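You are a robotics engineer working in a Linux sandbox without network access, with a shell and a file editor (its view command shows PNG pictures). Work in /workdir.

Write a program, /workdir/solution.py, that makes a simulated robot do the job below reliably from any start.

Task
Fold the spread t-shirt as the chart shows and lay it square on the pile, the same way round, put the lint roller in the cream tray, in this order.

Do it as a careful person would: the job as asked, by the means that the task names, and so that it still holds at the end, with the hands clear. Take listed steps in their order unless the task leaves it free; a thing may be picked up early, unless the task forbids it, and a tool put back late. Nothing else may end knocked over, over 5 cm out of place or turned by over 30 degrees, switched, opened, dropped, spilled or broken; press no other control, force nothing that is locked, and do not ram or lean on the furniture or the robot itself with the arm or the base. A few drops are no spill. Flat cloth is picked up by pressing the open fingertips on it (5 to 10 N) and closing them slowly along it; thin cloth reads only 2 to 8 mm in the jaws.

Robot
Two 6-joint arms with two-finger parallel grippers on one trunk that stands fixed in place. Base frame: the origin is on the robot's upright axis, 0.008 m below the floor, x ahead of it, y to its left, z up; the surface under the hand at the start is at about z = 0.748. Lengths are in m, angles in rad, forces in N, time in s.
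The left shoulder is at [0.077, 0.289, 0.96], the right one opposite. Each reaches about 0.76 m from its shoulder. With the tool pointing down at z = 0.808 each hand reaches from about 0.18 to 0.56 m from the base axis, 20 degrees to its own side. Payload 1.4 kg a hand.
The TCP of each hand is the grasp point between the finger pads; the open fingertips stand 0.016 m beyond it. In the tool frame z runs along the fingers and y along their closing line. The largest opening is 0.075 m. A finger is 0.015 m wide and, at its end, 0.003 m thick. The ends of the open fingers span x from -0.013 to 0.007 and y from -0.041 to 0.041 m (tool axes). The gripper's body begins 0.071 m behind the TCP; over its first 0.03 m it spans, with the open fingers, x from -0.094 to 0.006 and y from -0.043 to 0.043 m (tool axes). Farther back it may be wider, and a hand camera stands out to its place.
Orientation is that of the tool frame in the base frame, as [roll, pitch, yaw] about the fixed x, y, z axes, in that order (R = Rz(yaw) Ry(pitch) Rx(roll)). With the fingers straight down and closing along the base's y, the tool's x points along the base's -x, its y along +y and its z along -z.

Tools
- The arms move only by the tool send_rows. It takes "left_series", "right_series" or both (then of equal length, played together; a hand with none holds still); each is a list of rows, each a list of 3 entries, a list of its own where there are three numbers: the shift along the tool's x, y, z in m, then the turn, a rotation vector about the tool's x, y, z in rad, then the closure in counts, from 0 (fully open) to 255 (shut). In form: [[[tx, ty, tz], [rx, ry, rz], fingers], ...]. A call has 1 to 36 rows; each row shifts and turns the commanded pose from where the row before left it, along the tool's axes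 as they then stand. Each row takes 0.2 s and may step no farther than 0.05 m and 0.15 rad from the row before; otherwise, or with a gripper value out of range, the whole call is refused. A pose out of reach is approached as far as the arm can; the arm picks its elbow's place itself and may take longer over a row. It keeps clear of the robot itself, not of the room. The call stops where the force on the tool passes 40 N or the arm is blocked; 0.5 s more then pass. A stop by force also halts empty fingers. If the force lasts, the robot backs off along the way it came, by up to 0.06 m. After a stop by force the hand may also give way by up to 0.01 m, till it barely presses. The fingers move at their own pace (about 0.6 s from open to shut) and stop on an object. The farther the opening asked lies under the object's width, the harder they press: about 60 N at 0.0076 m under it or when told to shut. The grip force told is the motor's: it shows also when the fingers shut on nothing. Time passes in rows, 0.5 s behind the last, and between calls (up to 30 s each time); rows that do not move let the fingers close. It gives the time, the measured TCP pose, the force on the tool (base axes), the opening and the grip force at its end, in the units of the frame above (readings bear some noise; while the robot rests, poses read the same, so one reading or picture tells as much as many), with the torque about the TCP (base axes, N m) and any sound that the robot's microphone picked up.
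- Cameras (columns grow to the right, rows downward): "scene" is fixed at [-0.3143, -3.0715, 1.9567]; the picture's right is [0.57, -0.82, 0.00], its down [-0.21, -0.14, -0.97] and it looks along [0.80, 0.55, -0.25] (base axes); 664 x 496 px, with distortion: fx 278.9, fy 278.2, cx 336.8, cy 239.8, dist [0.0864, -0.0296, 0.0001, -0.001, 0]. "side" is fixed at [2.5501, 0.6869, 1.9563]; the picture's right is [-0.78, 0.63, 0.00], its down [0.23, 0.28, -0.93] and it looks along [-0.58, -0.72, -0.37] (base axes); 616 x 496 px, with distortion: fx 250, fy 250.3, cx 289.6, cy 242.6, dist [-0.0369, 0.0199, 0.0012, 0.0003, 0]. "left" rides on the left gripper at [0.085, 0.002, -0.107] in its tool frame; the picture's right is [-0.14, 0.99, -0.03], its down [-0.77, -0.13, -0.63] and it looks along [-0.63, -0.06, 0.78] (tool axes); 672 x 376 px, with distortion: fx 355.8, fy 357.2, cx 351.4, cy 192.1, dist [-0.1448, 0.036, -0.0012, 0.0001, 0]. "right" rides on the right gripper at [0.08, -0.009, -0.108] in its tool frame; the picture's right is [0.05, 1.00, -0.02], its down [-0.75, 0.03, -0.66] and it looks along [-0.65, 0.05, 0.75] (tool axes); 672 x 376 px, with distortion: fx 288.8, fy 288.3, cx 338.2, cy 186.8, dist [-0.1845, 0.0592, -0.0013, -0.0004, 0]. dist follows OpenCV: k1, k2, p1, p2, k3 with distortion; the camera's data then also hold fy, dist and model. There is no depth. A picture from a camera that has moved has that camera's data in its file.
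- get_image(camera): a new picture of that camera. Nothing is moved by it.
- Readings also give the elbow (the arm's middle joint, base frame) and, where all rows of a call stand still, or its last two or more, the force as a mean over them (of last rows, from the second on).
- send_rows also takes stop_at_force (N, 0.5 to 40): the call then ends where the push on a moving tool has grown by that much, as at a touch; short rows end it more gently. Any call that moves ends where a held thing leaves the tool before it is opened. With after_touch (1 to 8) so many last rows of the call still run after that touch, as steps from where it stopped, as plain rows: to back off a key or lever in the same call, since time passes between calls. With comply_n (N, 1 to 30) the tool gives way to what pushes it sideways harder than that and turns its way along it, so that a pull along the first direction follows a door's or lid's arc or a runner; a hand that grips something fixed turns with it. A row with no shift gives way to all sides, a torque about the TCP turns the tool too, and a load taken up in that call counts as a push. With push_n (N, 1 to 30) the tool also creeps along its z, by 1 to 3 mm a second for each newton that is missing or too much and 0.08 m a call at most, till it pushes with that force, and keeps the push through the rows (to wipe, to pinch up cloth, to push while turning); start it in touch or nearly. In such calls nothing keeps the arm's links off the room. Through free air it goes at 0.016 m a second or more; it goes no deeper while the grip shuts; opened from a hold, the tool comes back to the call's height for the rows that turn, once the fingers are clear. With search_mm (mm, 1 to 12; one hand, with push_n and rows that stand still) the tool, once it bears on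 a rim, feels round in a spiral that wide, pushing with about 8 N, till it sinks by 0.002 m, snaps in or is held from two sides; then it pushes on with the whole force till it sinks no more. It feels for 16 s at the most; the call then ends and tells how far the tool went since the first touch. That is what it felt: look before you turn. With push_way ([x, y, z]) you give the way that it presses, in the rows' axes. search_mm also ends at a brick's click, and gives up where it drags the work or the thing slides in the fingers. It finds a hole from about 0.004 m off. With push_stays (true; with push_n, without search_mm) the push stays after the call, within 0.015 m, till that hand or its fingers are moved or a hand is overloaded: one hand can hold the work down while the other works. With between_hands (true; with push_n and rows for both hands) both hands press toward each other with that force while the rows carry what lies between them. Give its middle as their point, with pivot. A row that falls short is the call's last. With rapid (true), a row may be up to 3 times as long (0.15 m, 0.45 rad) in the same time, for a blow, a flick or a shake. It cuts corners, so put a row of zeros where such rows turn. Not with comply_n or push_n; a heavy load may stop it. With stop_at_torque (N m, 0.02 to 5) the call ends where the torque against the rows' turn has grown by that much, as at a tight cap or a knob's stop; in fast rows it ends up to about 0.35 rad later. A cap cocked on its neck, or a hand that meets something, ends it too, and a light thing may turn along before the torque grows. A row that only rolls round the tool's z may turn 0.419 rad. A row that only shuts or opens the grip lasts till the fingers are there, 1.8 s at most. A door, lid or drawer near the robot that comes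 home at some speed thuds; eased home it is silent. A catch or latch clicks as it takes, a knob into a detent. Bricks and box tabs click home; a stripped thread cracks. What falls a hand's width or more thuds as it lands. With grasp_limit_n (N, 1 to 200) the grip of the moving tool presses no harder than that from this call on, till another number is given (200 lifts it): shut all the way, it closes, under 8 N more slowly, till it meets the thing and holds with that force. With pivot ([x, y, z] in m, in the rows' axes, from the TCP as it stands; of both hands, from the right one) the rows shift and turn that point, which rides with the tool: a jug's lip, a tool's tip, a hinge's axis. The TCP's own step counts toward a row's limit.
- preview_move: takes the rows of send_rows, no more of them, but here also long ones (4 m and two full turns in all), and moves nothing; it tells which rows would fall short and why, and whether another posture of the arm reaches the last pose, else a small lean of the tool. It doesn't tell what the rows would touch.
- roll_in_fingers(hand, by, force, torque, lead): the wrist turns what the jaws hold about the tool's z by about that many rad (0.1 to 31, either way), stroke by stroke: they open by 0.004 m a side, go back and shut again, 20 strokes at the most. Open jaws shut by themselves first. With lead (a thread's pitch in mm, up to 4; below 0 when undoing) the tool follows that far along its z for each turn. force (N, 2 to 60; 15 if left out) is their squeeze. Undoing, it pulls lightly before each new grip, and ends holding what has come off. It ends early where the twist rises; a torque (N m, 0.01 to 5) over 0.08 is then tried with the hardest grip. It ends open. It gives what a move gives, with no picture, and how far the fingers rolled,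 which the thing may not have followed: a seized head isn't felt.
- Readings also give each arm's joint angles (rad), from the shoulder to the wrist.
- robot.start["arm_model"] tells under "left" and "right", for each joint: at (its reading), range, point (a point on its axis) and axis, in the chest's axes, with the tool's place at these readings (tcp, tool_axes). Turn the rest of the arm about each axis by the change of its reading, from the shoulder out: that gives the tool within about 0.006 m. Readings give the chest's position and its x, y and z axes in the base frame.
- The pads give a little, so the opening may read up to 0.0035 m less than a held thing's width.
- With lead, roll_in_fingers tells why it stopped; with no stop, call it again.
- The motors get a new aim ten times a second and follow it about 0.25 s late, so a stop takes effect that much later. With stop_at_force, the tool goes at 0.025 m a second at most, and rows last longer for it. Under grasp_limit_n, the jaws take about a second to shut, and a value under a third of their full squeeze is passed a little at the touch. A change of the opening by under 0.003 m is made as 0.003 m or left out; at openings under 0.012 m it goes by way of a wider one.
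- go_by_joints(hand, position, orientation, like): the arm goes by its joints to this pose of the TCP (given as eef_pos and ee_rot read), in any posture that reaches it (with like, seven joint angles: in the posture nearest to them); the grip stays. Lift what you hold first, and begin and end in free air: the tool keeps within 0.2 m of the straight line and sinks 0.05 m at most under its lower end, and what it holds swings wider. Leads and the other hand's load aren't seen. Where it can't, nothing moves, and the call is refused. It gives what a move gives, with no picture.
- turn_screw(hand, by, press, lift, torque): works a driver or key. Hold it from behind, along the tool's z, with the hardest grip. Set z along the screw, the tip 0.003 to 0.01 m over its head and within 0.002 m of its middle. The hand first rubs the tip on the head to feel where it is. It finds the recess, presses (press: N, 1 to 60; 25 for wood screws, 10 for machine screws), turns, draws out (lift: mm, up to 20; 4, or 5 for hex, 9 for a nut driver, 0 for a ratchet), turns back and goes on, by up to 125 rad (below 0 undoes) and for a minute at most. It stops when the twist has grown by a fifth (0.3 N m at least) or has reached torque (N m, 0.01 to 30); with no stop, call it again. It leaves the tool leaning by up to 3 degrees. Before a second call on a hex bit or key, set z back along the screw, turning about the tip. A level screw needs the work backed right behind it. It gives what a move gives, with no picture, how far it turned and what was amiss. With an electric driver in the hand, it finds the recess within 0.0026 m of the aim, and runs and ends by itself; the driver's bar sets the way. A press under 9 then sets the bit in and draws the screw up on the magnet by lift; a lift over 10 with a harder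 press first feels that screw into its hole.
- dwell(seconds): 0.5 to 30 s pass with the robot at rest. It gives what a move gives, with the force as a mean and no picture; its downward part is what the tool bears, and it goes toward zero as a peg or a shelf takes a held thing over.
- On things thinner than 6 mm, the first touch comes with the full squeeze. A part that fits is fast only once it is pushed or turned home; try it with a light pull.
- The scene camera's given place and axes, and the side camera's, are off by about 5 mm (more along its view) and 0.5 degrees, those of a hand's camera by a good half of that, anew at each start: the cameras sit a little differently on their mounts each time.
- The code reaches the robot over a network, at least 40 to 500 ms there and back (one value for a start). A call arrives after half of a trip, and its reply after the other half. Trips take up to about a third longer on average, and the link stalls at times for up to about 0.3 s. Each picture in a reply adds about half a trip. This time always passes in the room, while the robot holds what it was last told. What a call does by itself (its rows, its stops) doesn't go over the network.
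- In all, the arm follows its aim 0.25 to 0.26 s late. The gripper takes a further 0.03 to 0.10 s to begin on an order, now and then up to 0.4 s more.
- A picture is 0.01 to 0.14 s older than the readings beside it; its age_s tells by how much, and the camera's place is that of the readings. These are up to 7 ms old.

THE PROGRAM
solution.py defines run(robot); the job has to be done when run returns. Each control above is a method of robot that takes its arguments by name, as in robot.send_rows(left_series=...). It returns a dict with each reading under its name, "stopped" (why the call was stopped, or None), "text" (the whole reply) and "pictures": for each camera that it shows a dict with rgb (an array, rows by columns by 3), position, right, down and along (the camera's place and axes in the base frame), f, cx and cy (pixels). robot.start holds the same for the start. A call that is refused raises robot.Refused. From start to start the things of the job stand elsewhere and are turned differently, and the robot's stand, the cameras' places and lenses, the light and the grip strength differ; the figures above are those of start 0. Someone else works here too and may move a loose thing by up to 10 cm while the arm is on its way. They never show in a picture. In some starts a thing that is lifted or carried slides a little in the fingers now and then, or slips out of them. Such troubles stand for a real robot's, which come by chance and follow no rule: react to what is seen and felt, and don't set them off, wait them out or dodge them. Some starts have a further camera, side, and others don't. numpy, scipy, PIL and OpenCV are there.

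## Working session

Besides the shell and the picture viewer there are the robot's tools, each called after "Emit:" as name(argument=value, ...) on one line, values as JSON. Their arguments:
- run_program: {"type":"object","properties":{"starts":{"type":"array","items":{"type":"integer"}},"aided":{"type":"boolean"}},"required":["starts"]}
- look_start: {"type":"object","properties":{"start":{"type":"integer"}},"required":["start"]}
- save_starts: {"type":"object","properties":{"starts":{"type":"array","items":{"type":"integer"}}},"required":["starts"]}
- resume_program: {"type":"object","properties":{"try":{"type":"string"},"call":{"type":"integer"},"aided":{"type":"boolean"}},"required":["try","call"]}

Start 0 reads:
t: 0.0
left_eef_pos: [0.3139, 0.112, 0.9596]
left_ee_rot: [-3.14, -0.003, 3.14]
left_contact_force: [-0.3, 0.7, -0.2]
left_torque: [-0.01, 0.0, 0.01]
left_opening: 0.075
left_finger_force: 0.1
left_joint angles: [0.562, 0.311, 0.0, 1.546, 1.286, 1.567, 0.56]
left_elbow: [0.1449, 0.2461, 1.2111]
right_eef_pos: [0.302, -0.1427, 0.9936]
right_ee_rot: [3.138, -0.004, 3.139]
right_contact_force: [0.2, -0.3, 0.6]
right_torque: [0.01, 0.0, -0.03]
right_opening: 0.075
right_finger_force: 0.1
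right_joint angles: [0.499, 0.209, 0.0, 1.539, 1.395, 1.567, 0.501]
right_elbow: [0.1261, -0.2639, 1.2179]
chest position: [-0.0002, -0.0, 0.9601]
chest axes: [[1.0, 0.0003, 0.0], [-0.0003, 1.0, 0.0], [0.0, 0.0, 1.0]]
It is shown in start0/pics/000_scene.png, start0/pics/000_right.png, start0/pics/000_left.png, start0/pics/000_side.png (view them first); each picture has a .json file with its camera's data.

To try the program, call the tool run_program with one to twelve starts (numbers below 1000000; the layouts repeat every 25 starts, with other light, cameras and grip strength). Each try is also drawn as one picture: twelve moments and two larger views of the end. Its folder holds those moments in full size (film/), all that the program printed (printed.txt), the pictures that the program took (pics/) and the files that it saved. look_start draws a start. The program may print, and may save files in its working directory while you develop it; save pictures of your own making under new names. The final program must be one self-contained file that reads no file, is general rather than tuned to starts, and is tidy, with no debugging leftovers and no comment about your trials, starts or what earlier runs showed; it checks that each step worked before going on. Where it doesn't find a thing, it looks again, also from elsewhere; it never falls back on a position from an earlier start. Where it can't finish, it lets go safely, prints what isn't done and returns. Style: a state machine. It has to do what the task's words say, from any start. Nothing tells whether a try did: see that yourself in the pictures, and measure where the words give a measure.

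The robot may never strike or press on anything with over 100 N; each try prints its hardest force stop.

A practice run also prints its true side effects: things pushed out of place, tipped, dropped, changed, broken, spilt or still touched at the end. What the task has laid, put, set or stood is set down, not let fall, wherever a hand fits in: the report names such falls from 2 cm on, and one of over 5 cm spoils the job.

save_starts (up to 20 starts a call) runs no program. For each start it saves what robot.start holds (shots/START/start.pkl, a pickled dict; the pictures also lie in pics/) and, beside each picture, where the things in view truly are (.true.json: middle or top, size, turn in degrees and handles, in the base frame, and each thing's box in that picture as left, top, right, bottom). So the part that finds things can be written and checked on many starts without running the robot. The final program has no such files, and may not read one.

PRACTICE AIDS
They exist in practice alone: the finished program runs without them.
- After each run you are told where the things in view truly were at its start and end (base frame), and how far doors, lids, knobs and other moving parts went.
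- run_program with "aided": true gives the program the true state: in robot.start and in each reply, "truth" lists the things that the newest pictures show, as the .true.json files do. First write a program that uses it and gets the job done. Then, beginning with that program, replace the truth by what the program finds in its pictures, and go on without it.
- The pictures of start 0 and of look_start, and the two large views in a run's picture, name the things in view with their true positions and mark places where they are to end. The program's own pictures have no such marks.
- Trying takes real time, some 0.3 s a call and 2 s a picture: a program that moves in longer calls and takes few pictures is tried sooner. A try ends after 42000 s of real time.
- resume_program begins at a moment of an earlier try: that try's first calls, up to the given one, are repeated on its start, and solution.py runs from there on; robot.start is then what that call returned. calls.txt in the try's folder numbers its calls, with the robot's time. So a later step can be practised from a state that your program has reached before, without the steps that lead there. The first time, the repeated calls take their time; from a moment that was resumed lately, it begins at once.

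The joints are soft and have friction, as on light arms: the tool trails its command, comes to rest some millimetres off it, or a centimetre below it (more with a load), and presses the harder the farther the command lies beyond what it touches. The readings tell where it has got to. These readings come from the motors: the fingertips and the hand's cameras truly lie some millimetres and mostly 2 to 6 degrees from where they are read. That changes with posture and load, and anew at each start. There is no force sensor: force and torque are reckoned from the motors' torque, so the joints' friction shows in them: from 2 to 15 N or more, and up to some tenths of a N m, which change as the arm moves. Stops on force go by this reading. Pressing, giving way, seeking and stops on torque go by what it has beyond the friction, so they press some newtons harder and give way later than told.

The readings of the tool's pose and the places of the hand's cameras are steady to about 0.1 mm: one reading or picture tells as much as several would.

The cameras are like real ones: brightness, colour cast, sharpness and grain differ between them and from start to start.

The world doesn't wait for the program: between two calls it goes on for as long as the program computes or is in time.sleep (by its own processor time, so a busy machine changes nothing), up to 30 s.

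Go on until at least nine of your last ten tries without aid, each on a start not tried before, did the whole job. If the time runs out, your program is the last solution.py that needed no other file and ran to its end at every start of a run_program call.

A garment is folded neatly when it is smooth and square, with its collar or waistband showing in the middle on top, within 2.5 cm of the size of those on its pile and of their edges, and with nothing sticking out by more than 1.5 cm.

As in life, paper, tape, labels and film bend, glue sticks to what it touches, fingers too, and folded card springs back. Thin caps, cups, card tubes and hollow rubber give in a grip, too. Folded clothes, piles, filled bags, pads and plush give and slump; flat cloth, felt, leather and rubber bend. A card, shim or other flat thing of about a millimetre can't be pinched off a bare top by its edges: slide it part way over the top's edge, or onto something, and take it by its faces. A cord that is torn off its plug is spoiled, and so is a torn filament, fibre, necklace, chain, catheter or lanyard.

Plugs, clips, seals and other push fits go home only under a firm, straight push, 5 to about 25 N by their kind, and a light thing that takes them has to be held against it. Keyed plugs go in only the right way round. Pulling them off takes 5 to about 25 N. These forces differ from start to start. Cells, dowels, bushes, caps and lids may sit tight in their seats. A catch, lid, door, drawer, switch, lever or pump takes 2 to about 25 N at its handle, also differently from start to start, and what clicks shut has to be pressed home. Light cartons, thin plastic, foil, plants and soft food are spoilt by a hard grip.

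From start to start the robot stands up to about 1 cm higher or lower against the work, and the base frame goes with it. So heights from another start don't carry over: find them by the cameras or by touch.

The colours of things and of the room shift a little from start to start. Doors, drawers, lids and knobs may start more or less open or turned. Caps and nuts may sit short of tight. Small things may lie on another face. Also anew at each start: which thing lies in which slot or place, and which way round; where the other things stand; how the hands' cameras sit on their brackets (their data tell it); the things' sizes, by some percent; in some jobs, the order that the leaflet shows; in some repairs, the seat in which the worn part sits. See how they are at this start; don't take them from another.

```bash
cd /workdir; ls -laR . | head -60; cat start0/pics/*.json; nproc; free -g; python3 -c "import cv2, numpy, scipy; print(cv2.__version__, numpy.__version__, scipy.__version__)"; pip list 2>/dev/null
```

```text
.:
total 16
drwxr-xr-x  4 agent agent 4096 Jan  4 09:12 .
drwxr-xr-x 22 root  root  4096 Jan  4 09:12 ..
drwxr-xr-x  2 agent agent 4096 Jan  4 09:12 pics
drwxr-xr-x  3 agent agent 4096 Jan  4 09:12 start0

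./pics:
total 8
drwxr-xr-x 2 agent agent 4096 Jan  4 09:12 .
drwxr-xr-x 4 agent agent 4096 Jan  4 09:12 ..

./start0:
total 12
drwxr-xr-x 3 agent agent 4096 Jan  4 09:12 .
drwxr-xr-x 4 agent agent 4096 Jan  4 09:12 ..
drwxr-xr-x 2 agent agent 4096 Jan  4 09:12 pics

./start0/pics:
total 1620
drwxr-xr-x 2 agent agent   4096 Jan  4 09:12 .
drwxr-xr-x 3 agent agent   4096 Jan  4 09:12 ..
-rw-r--r-- 1 agent agent    277 Jan  1  1970 000_left.json
-rw-r--r-- 1 agent agent 337117 Jan  1  1970 000_left.png
-rw-r--r-- 1 agent agent    278 Jan  1  1970 000_right.json
-rw-r--r-- 1 agent agent 339526 Jan  1  1970 000_right.png
-rw-r--r-- 1 agent agent    278 Jan  1  1970 000_scene.json
-rw-r--r-- 1 agent agent 489742 Jan  1  1970 000_scene.png
-rw-r--r-- 1 agent agent    274 Jan  1  1970 000_side.json
-rw-r--r-- 1 agent agent 459255 Jan  1  1970 000_side.png
{"position": [0.2286, 0.1141, 1.0657], "right": [0.1393, 0.9898, 0.0306], "down": [0.7683, -0.1275, 0.6272], "along": [0.6247, -0.0638, -0.7782], "f": 355.8, "cx": 351.4, "cy": 192.1, "fy": 357.2, "dist": [-0.1448, 0.036, -0.0012, 0.0001, 0], "model": "radial", "age_s": 0.036}{"position": [0.2221, -0.1539, 1.102], "right": [-0.0522, 0.9984, 0.0213], "down": [0.7566, 0.0256, 0.6534], "along": [0.6518, 0.0502, -0.7568], "f": 288.8, "cx": 338.2, "cy": 186.8, "fy": 288.3, "dist": [-0.1845, 0.0592, -0.0013, -0.0004, 0], "model": "radial", "age_s": 0.026}{"position": [-0.3143, -3.0715, 1.9567], "right": [0.5655, -0.8248, 0.0], "down": [-0.2097, -0.1438, -0.9671], "along": [0.7977, 0.5469, -0.2542], "f": 278.9, "cx": 336.8, "cy": 239.8, "fy": 278.2, "dist": [0.0864, -0.0296, 0.0001, -0.001, 0], "model": "radial", "age_s": 0.023}{"position": [2.5501, 0.6869, 1.9563], "right": [-0.7783, 0.6279, 0.0], "down": [0.2299, 0.285, -0.9305], "along":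 [-0.5842, -0.7243, -0.3662], "f": 250.0, "cx": 289.6, "cy": 242.6, "fy": 250.3, "dist": [-0.0369, 0.0199, 0.0012, 0.0003, 0], "model": "radial", "age_s": 0.04}2
               total        used        free      shared  buff/cache   available
Mem:               3           0           3           0           0           3
Swap:              0           0           0
4.12.0 2.3.5 1.16.1
```

View /workdir/start0/pics/000_scene.png

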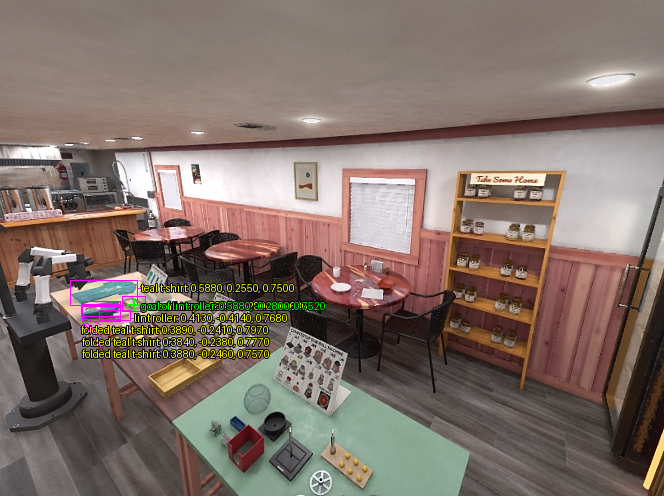

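View /workdir/start0/pics/000_side.png

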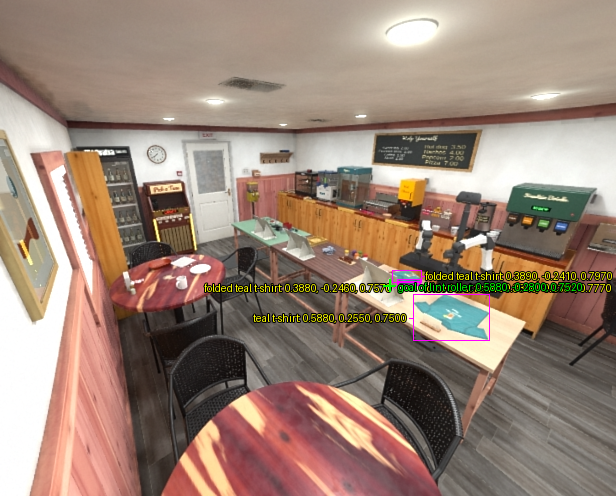

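View /workdir/start0/pics/000_left.png

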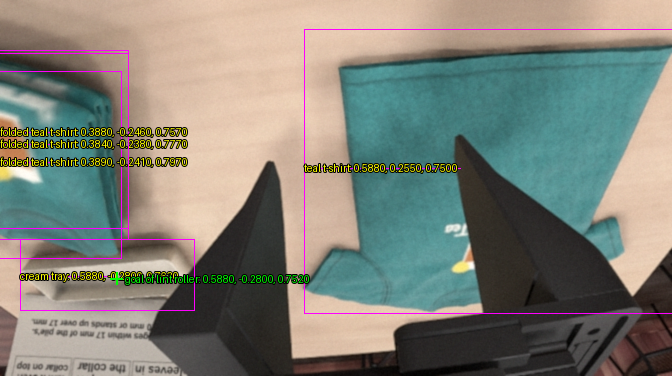

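View /workdir/start0/pics/000_right.png

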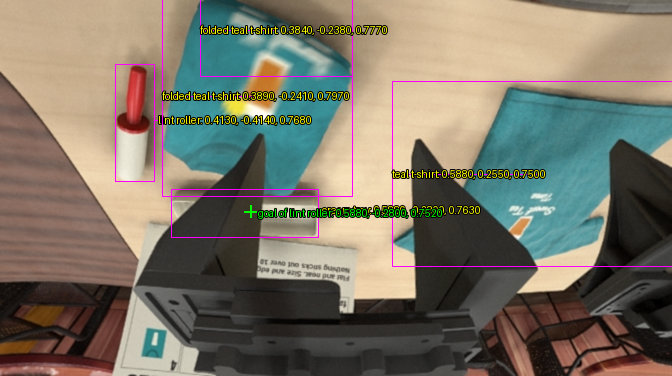

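Emit:
save_starts(starts=[0,1,2,3,4,5,6,7,8,9,10,11])

```text
shots/0: start.pkl, pics/000_scene.true.json, pics/000_right.true.json, pics/000_left.true.json, pics/000_side.true.json
shots/1: start.pkl, pics/000_scene.true.json, pics/000_right.true.json, pics/000_left.true.json, pics/000_side.true.json
shots/2: start.pkl, pics/000_scene.true.json, pics/000_right.true.json, pics/000_left.true.json, pics/000_side.true.json
shots/3: start.pkl, pics/000_scene.true.json, pics/000_right.true.json, pics/000_left.true.json, pics/000_side.true.json
shots/4: start.pkl, pics/000_scene.true.json, pics/000_right.true.json, pics/000_left.true.json, pics/000_side.true.json
shots/5: start.pkl, pics/000_scene.true.json, pics/000_right.true.json, pics/000_left.true.json, pics/000_side.true.json
shots/6: start.pkl, pics/000_scene.true.json, pics/000_right.true.json, pics/000_left.true.json, pics/000_side.true.json
shots/7: start.pkl, pics/000_scene.true.json, pics/000_right.true.json, pics/000_left.true.json, pics/000_side.true.json
shots/8: start.pkl, pics/000_scene.true.json, pics/000_right.true.json, pics/000_left.true.json, pics/000_side.true.json
shots/9: start.pkl, pics/000_scene.true.json, pics/000_right.true.json, pics/000_left.true.json, pics/000_side.true.json
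shots/10: start.pkl, pics/000_scene.true.json, pics/000_right.true.json, pics/000_left.true.json, pics/000_side.true.json
shots/11: start.pkl, pics/000_scene.true.json, pics/000_right.true.json, pics/000_left.true.json, pics/000_side.true.json
```

Emit:
save_starts(starts=[12,13,14,15,16,17,18,19,20,21,22,23,24])

```text
shots/12: start.pkl, pics/000_scene.true.json, pics/000_right.true.json, pics/000_left.true.json, pics/000_side.true.json
shots/13: start.pkl, pics/000_scene.true.json, pics/000_right.true.json, pics/000_left.true.json, pics/000_side.true.json
shots/14: start.pkl, pics/000_scene.true.json, pics/000_right.true.json, pics/000_left.true.json, pics/000_side.true.json
shots/15: start.pkl, pics/000_scene.true.json, pics/000_right.true.json, pics/000_left.true.json, pics/000_side.true.json
shots/16: start.pkl, pics/000_scene.true.json, pics/000_right.true.json, pics/000_left.true.json, pics/000_side.true.json
shots/17: start.pkl, pics/000_scene.true.json, pics/000_right.true.json, pics/000_left.true.json, pics/000_side.true.json
shots/18: start.pkl, pics/000_scene.true.json, pics/000_right.true.json, pics/000_left.true.json, pics/000_side.true.json
shots/19: start.pkl, pics/000_scene.true.json, pics/000_right.true.json, pics/000_left.true.json, pics/000_side.true.json
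shots/20: start.pkl, pics/000_scene.true.json, pics/000_right.true.json, pics/000_left.true.json, pics/000_side.true.json
shots/21: start.pkl, pics/000_scene.true.json, pics/000_right.true.json, pics/000_left.true.json, pics/000_side.true.json
shots/22: start.pkl, pics/000_scene.true.json, pics/000_right.true.json, pics/000_left.true.json, pics/000_side.true.json
shots/23: start.pkl, pics/000_scene.true.json, pics/000_right.true.json, pics/000_left.true.json, pics/000_side.true.json
shots/24: start.pkl, pics/000_scene.true.json, pics/000_right.true.json, pics/000_left.true.json, pics/000_side.true.json
```

```bash
cd /workdir; ls shots/0/pics; for f in shots/0/pics/*.true.json; do echo $f; cat $f; echo; done; python3 -c "
import pickle
s=pickle.load(open('shots/0/start.pkl','rb'))
for k,v in s.items():
    if k=='pictures':
        for c,p in v.items(): print(c,{a:(b if a!='rgb' else b.shape) for a,b in p.items()})
    else: print(k,repr(v))
"
```

```text
000_left.json
000_left.png
000_left.true.json
000_right.json
000_right.png
000_right.true.json
000_scene.json
000_scene.png
000_scene.true.json
000_side.json
000_side.png
000_side.true.json
shots/0/pics/000_left.true.json
{"time_s": 0.0, "things": [{"name": "teal t-shirt", "centre": [0.588, 0.255, 0.75], "corners": [[0.713, 0.503, 0.75], [0.364, 0.431, 0.749], [0.35, 0.098, 0.75], [0.693, -0.001, 0.75]], "top_z": 0.756, "own_corners": [[0.364, 0.431, 0.749], [0.35, 0.098, 0.75], [0.693, -0.001, 0.75], [0.713, 0.503, 0.75]], "lies_open": 1.0, "neck": [0.791, 0.247, 0.749], "box": [304, 29, 676, 313]}, {"name": "lint roller", "centre": [0.413, -0.414, 0.768], "size": [0.04, 0.181, 0.04], "yaw": -117.0, "tilt": 9, "foot_top_z": [0.745, 0.791]}, {"name": "tee tray", "top": [0.588, -0.28, 0.752], "size": [0.24, 0.076], "yaw":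 -91.0}, {"name": "folded teal t-shirt", "centre": [0.389, -0.241, 0.797], "corners": [[0.318, -0.127, 0.799], [0.254, -0.252, 0.798], [0.426, -0.366, 0.803], [0.512, -0.199, 0.803]], "top_z": 0.808, "box": [-5, 71, 121, 258]}, {"name": "folded teal t-shirt", "centre": [0.384, -0.238, 0.777], "corners": [[0.313, -0.127, 0.778], [0.252, -0.252, 0.778], [0.422, -0.359, 0.768], [0.503, -0.193, 0.767]], "top_z": 0.788, "box": [-6, 53, 128, 239]}, {"name": "folded teal t-shirt", "centre": [0.388, -0.246, 0.757], "corners": [[0.322, -0.133, 0.76], [0.255, -0.254, 0.76], [0.42, -0.368, 0.764], [0.507, -0.207, 0.765]], "top_z": 0.768, "box": [-6, 50, 128, 228]}, {"name": "cream tray", "centre": [0.588, -0.28, 0.763], "size": [0.246, 0.082, 0.032], "yaw": -91.0, "tilt": 0, "foot_top_z": [0.748, 0.779], "box": [20, 239, 194, 310]}]}
shots/0/pics/000_right.true.json
{"time_s": 0.0, "things": [{"name": "teal t-shirt", "centre": [0.588, 0.255, 0.75], "corners": [[0.713, 0.503, 0.75], [0.364, 0.431, 0.749], [0.35, 0.098, 0.75], [0.693, -0.001, 0.75]], "top_z": 0.756, "own_corners": [[0.364, 0.431, 0.749], [0.35, 0.098, 0.75], [0.693, -0.001, 0.75], [0.713, 0.503, 0.75]], "lies_open": 1.0, "neck": [0.791, 0.247, 0.749], "box": [392, 81, 685, 266]}, {"name": "lint roller", "centre": [0.413, -0.414, 0.768], "size": [0.04, 0.181, 0.04], "yaw": -117.0, "tilt": 9, "foot_top_z": [0.745, 0.791], "box": [115, 64, 154, 181]}, {"name": "tee tray", "top": [0.588, -0.28, 0.752], "size": [0.24, 0.076], "yaw": -91.0}, {"name": "folded teal t-shirt", "centre": [0.389, -0.241, 0.797], "corners": [[0.318, -0.127, 0.799], [0.254, -0.252, 0.798], [0.426, -0.366, 0.803], [0.512, -0.199, 0.803]], "top_z": 0.808, "box": [162, -6, 352, 196]}, {"name": "folded teal t-shirt", "centre": [0.384, -0.238, 0.777],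 "corners": [[0.313, -0.127, 0.778], [0.252, -0.252, 0.778], [0.422, -0.359, 0.768], [0.503, -0.193, 0.767]], "top_z": 0.788, "box": [200, -10, 352, 76]}, {"name": "folded teal t-shirt", "centre": [0.388, -0.246, 0.757], "corners": [[0.322, -0.133, 0.76], [0.255, -0.254, 0.76], [0.42, -0.368, 0.764], [0.507, -0.207, 0.765]], "top_z": 0.768}, {"name": "cream tray", "centre": [0.588, -0.28, 0.763], "size": [0.246, 0.082, 0.032], "yaw": -91.0, "tilt": 0, "foot_top_z": [0.748, 0.779], "box": [171, 189, 318, 237]}]}
shots/0/pics/000_scene.true.json
{"time_s": 0.0, "things": [{"name": "teal t-shirt", "centre": [0.588, 0.255, 0.75], "corners": [[0.713, 0.503, 0.75], [0.364, 0.431, 0.749], [0.35, 0.098, 0.75], [0.693, -0.001, 0.75]], "top_z": 0.756, "own_corners": [[0.364, 0.431, 0.749], [0.35, 0.098, 0.75], [0.693, -0.001, 0.75], [0.713, 0.503, 0.75]], "lies_open": 1.0, "neck": [0.791, 0.247, 0.749], "box": [70, 280, 137, 305]}, {"name": "lint roller", "centre": [0.413, -0.414, 0.768], "size": [0.04, 0.181, 0.04], "yaw": -117.0, "tilt": 9, "foot_top_z": [0.745, 0.791], "box": [99, 310, 130, 320]}, {"name": "tee tray", "top": [0.588, -0.28, 0.752], "size": [0.24, 0.076], "yaw": -91.0}, {"name": "folded teal t-shirt", "centre": [0.389, -0.241, 0.797], "corners": [[0.318, -0.127, 0.799], [0.254, -0.252, 0.798], [0.426, -0.366, 0.803], [0.512, -0.199, 0.803]], "top_z": 0.808, "box": [81, 301, 120, 316]}, {"name": "folded teal t-shirt", "centre": [0.384, -0.238, 0.777], "corners": [[0.313, -0.127, 0.778], [0.252, -0.252, 0.778], [0.422, -0.359, 0.768], [0.503, -0.193, 0.767]], "top_z": 0.788, "box": [82, 304, 120, 319]}, {"name": "folded teal t-shirt", "centre": [0.388, -0.246, 0.757], "corners": [[0.322, -0.133, 0.76], [0.255, -0.254, 0.76], [0.42, -0.368, 0.764], [0.507, -0.207, 0.765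]], "top_z": 0.768, "box": [82, 306, 120, 321]}, {"name": "cream tray", "centre": [0.588, -0.28, 0.763], "size": [0.246, 0.082, 0.032], "yaw": -91.0, "tilt": 0, "foot_top_z": [0.748, 0.779], "box": [122, 296, 145, 311]}]}
shots/0/pics/000_side.true.json
{"time_s": 0.0, "things": [{"name": "teal t-shirt", "centre": [0.588, 0.255, 0.75], "corners": [[0.713, 0.503, 0.75], [0.364, 0.431, 0.749], [0.35, 0.098, 0.75], [0.693, -0.001, 0.75]], "top_z": 0.756, "own_corners": [[0.364, 0.431, 0.749], [0.35, 0.098, 0.75], [0.693, -0.001, 0.75], [0.713, 0.503, 0.75]], "lies_open": 1.0, "neck": [0.791, 0.247, 0.749], "box": [413, 294, 489, 340]}, {"name": "lint roller", "centre": [0.413, -0.414, 0.768], "size": [0.04, 0.181, 0.04], "yaw": -117.0, "tilt": 9, "foot_top_z": [0.745, 0.791]}, {"name": "tee tray", "top": [0.588, -0.28, 0.752], "size": [0.24, 0.076], "yaw": -91.0}, {"name": "folded teal t-shirt", "centre": [0.389, -0.241, 0.797], "corners": [[0.318, -0.127, 0.799], [0.254, -0.252, 0.798], [0.426, -0.366, 0.803], [0.512, -0.199, 0.803]], "top_z": 0.808, "box": [392, 270, 421, 282]}, {"name": "folded teal t-shirt", "centre": [0.384, -0.238, 0.777], "corners": [[0.313, -0.127, 0.778], [0.252, -0.252, 0.778], [0.422, -0.359, 0.768], [0.503, -0.193, 0.767]], "top_z": 0.788, "box": [397, 279, 420, 284]}, {"name": "folded teal t-shirt", "centre": [0.388, -0.246, 0.757], "corners": [[0.322, -0.133, 0.76], [0.255, -0.254, 0.76], [0.42, -0.368, 0.764], [0.507, -0.207, 0.765]], "top_z": 0.768, "box": [398, 281, 419, 285]}, {"name": "cream tray", "centre": [0.588, -0.28, 0.763], "size": [0.246, 0.082, 0.032], "yaw": -91.0, "tilt": 0, "foot_top_z": [0.748, 0.779]}]}
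stopped None
text 't: 0.0\nleft_eef_pos: [0.3139, 0.112, 0.9596]\nleft_ee_rot: [-3.14, -0.003, 3.14]\nleft_contact_force: [-0.3, 0.7, -0.2]\nleft_torque: [-0.01, 0.0, 0.01]\nleft_opening: 0.075\nleft_finger_force: 0.1\nleft_joint angles: [0.562, 0.311, 0.0, 1.546, 1.286, 1.567, 0.56]\nleft_elbow: [0.1449, 0.2461, 1.2111]\nright_eef_pos: [0.302, -0.1427, 0.9936]\nright_ee_rot: [3.138, -0.004, 3.139]\nright_contact_force: [0.2, -0.3, 0.6]\nright_torque: [0.01, 0.0, -0.03]\nright_opening: 0.075\nright_finger_force: 0.1\nright_joint angles: [0.499, 0.209, 0.0, 1.539, 1.395, 1.567, 0.501]\nright_elbow: [0.1261, -0.2639, 1.2179]\nchest position: [-0.0002, -0.0, 0.9601]\nchest axes: [[1.0, 0.0003, 0.0], [-0.0003, 1.0, 0.0], [0.0, 0.0, 1.0]]'
t 0.0
left_eef_pos [0.3139, 0.112, 0.9596]
left_ee_rot [-3.14, -0.003, 3.14]
left_contact_force [-0.3, 0.7, -0.2]
left_torque [-0.01, 0.0, 0.01]
left_opening 0.075
left_finger_force 0.1
left_joint angles [0.562, 0.311, 0.0, 1.546, 1.286, 1.567, 0.56]
left_elbow [0.1449, 0.2461, 1.2111]
right_eef_pos [0.302, -0.1427, 0.9936]
right_ee_rot [3.138, -0.004, 3.139]
right_contact_force [0.2, -0.3, 0.6]
right_torque [0.01, 0.0, -0.03]
right_opening 0.075
right_finger_force 0.1
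right_joint angles [0.499, 0.209, 0.0, 1.539, 1.395, 1.567, 0.501]
right_elbow [0.1261, -0.2639, 1.2179]
chest position [-0.0002, -0.0, 0.9601]
chest axes [[1.0, 0.0003, 0.0], [-0.0003, 1.0, 0.0], [0.0, 0.0, 1.0]]
scene {'position': array([-0.3143, -3.0715,  1.9567]), 'right': array([ 0.5655, -0.8248,  0.    ]), 'down': array([-0.2097, -0.1438, -0.9671]), 'along': array([ 0.7977,  0.5469, -0.2542]), 'f': 278.9, 'cx': 336.8, 'cy': 239.8, 'fy': 278.2, 'dist': array([ 0.0864, -0.0296,  0.0001, -0.001 ,  0.    ]), 'model': 'radial', 'age_s': 0.023, 'rgb': (496, 664, 3)}
right {'position': array([ 0.2221, -0.1539,  1.102 ]), 'right': array([-0.0522,  0.9984,  0.0213]), 'down': array([0.7566, 0.0256, 0.6534]), 'along': array([ 0.6518,  0.0502, -0.7568]), 'f': 288.8, 'cx': 338.2, 'cy': 186.8, 'fy': 288.3, 'dist': array([-0.1845,  0.0592, -0.0013, -0.0004,  0.    ]), 'model': 'radial', 'age_s': 0.026, 'rgb': (376, 672, 3)}
left {'position': array([0.2286, 0.1141, 1.0657]), 'right': array([0.1393, 0.9898, 0.0306]), 'down': array([ 0.7683, -0.1275,  0.6272]), 'along': array([ 0.6247, -0.0638, -0.7782]), 'f': 355.8, 'cx': 351.4, 'cy': 192.1, 'fy': 357.2, 'dist': array([-1.448e-01,  3.600e-02, -1.200e-03,  1.000e-04,  0.000e+00]), 'model': 'radial', 'age_s': 0.036, 'rgb': (376, 672, 3)}
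side {'position': array([2.5501, 0.6869, 1.9563]), 'right': array([-0.7783,  0.6279,  0.    ]), 'down': array([ 0.2299,  0.285 , -0.9305]), 'along': array([-0.5842, -0.7243, -0.3662]), 'f': 250.0, 'cx': 289.6, 'cy': 242.6, 'fy': 250.3, 'dist': array([-0.0369,  0.0199,  0.0012,  0.0003,  0.    ]), 'model': 'radial', 'age_s': 0.04, 'rgb': (496, 616, 3)}
arm_model {'left': {'at': [0.56165, 0.31119, 0.0, 1.54566, 1.28631, 1.56713, 0.5599], 'range': [[-2.58309, 3.01942], [-1.53589, 2.05949], [0.0, 0.0], [0.03491, 3.05433], [-1.53589, 1.53589], [0.03491, 3.10669], [-2.05949, 2.05949]], 'point': [[0.06, 0.3, -0.0409], [0.0769, 0.2893, 0.0], [0.0769, 0.2893, 0.0], [0.1453, 0.2463, 0.2513], [0.3586, 0.1121, 0.2398], [0.3919, 0.0911, 0.1657], [0.3584, 0.1121, 0.1305]], 'axis': [[0.0, 0.0, -1.0], [0.5326, 0.8464, 0.0], [0.0, 0.0, 0.0], [0.5326, 0.8464, 0.0], [0.5326, 0.8464, 0.0], [0.8464, -0.5326, -0.0015], [0.0032, 0.0022, 1.0]], 'slides': [False, False, False, False, False, False, False], 'tcp': [0.314, 0.1119, -0.0004], 'tool_axes': [[-1.0, 0.0018, 0.0032], [0.0018, 1.0, -0.0022], [-0.0032, -0.0022, -1.0]]}, 'right': {'at': [0.49986, 0.20944, 0.0, 1.54008, 1.39417, 1.56661, 0.50108], 'range': [[-2.58309, 3.01942], [-1.53589, 2.05949], [0.0, 0.0], [0.03491, 3.05433], [-1.53589, 1.53589], [0.03491, 3.10669], [-2.05949, 2.05949]], 'point': [[0.06, -0.3, -0.0409], [0.0775, -0.2904, 0.0], [0.0775, -0.2904, 0.0], [0.1257, -0.2641, 0.2582], [0.3467, -0.1434, 0.2737], [0.3812, -0.1246, 0.1996], [0.3464, -0.1434, 0.1644]], 'axis': [[0.0, 0.0, 1.0], [-0.4793, 0.8777, 0.0], [0.0, 0.0, 0.0], [-0.4793, 0.8777, 0.0], [-0.4793, 0.8777, 0.0], [-0.8777, -0.4793, 0.0021], [-0.0038, 0.0027, -1.0]], 'slides': [False, False, False, False, False, False, False], 'tcp': [0.3019, -0.143, 0.0336], 'tool_axes':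 [[-1.0, 0.0013, 0.0038], [0.0013, 1.0, 0.0027], [-0.0038, 0.0027, -1.0]]}}
```

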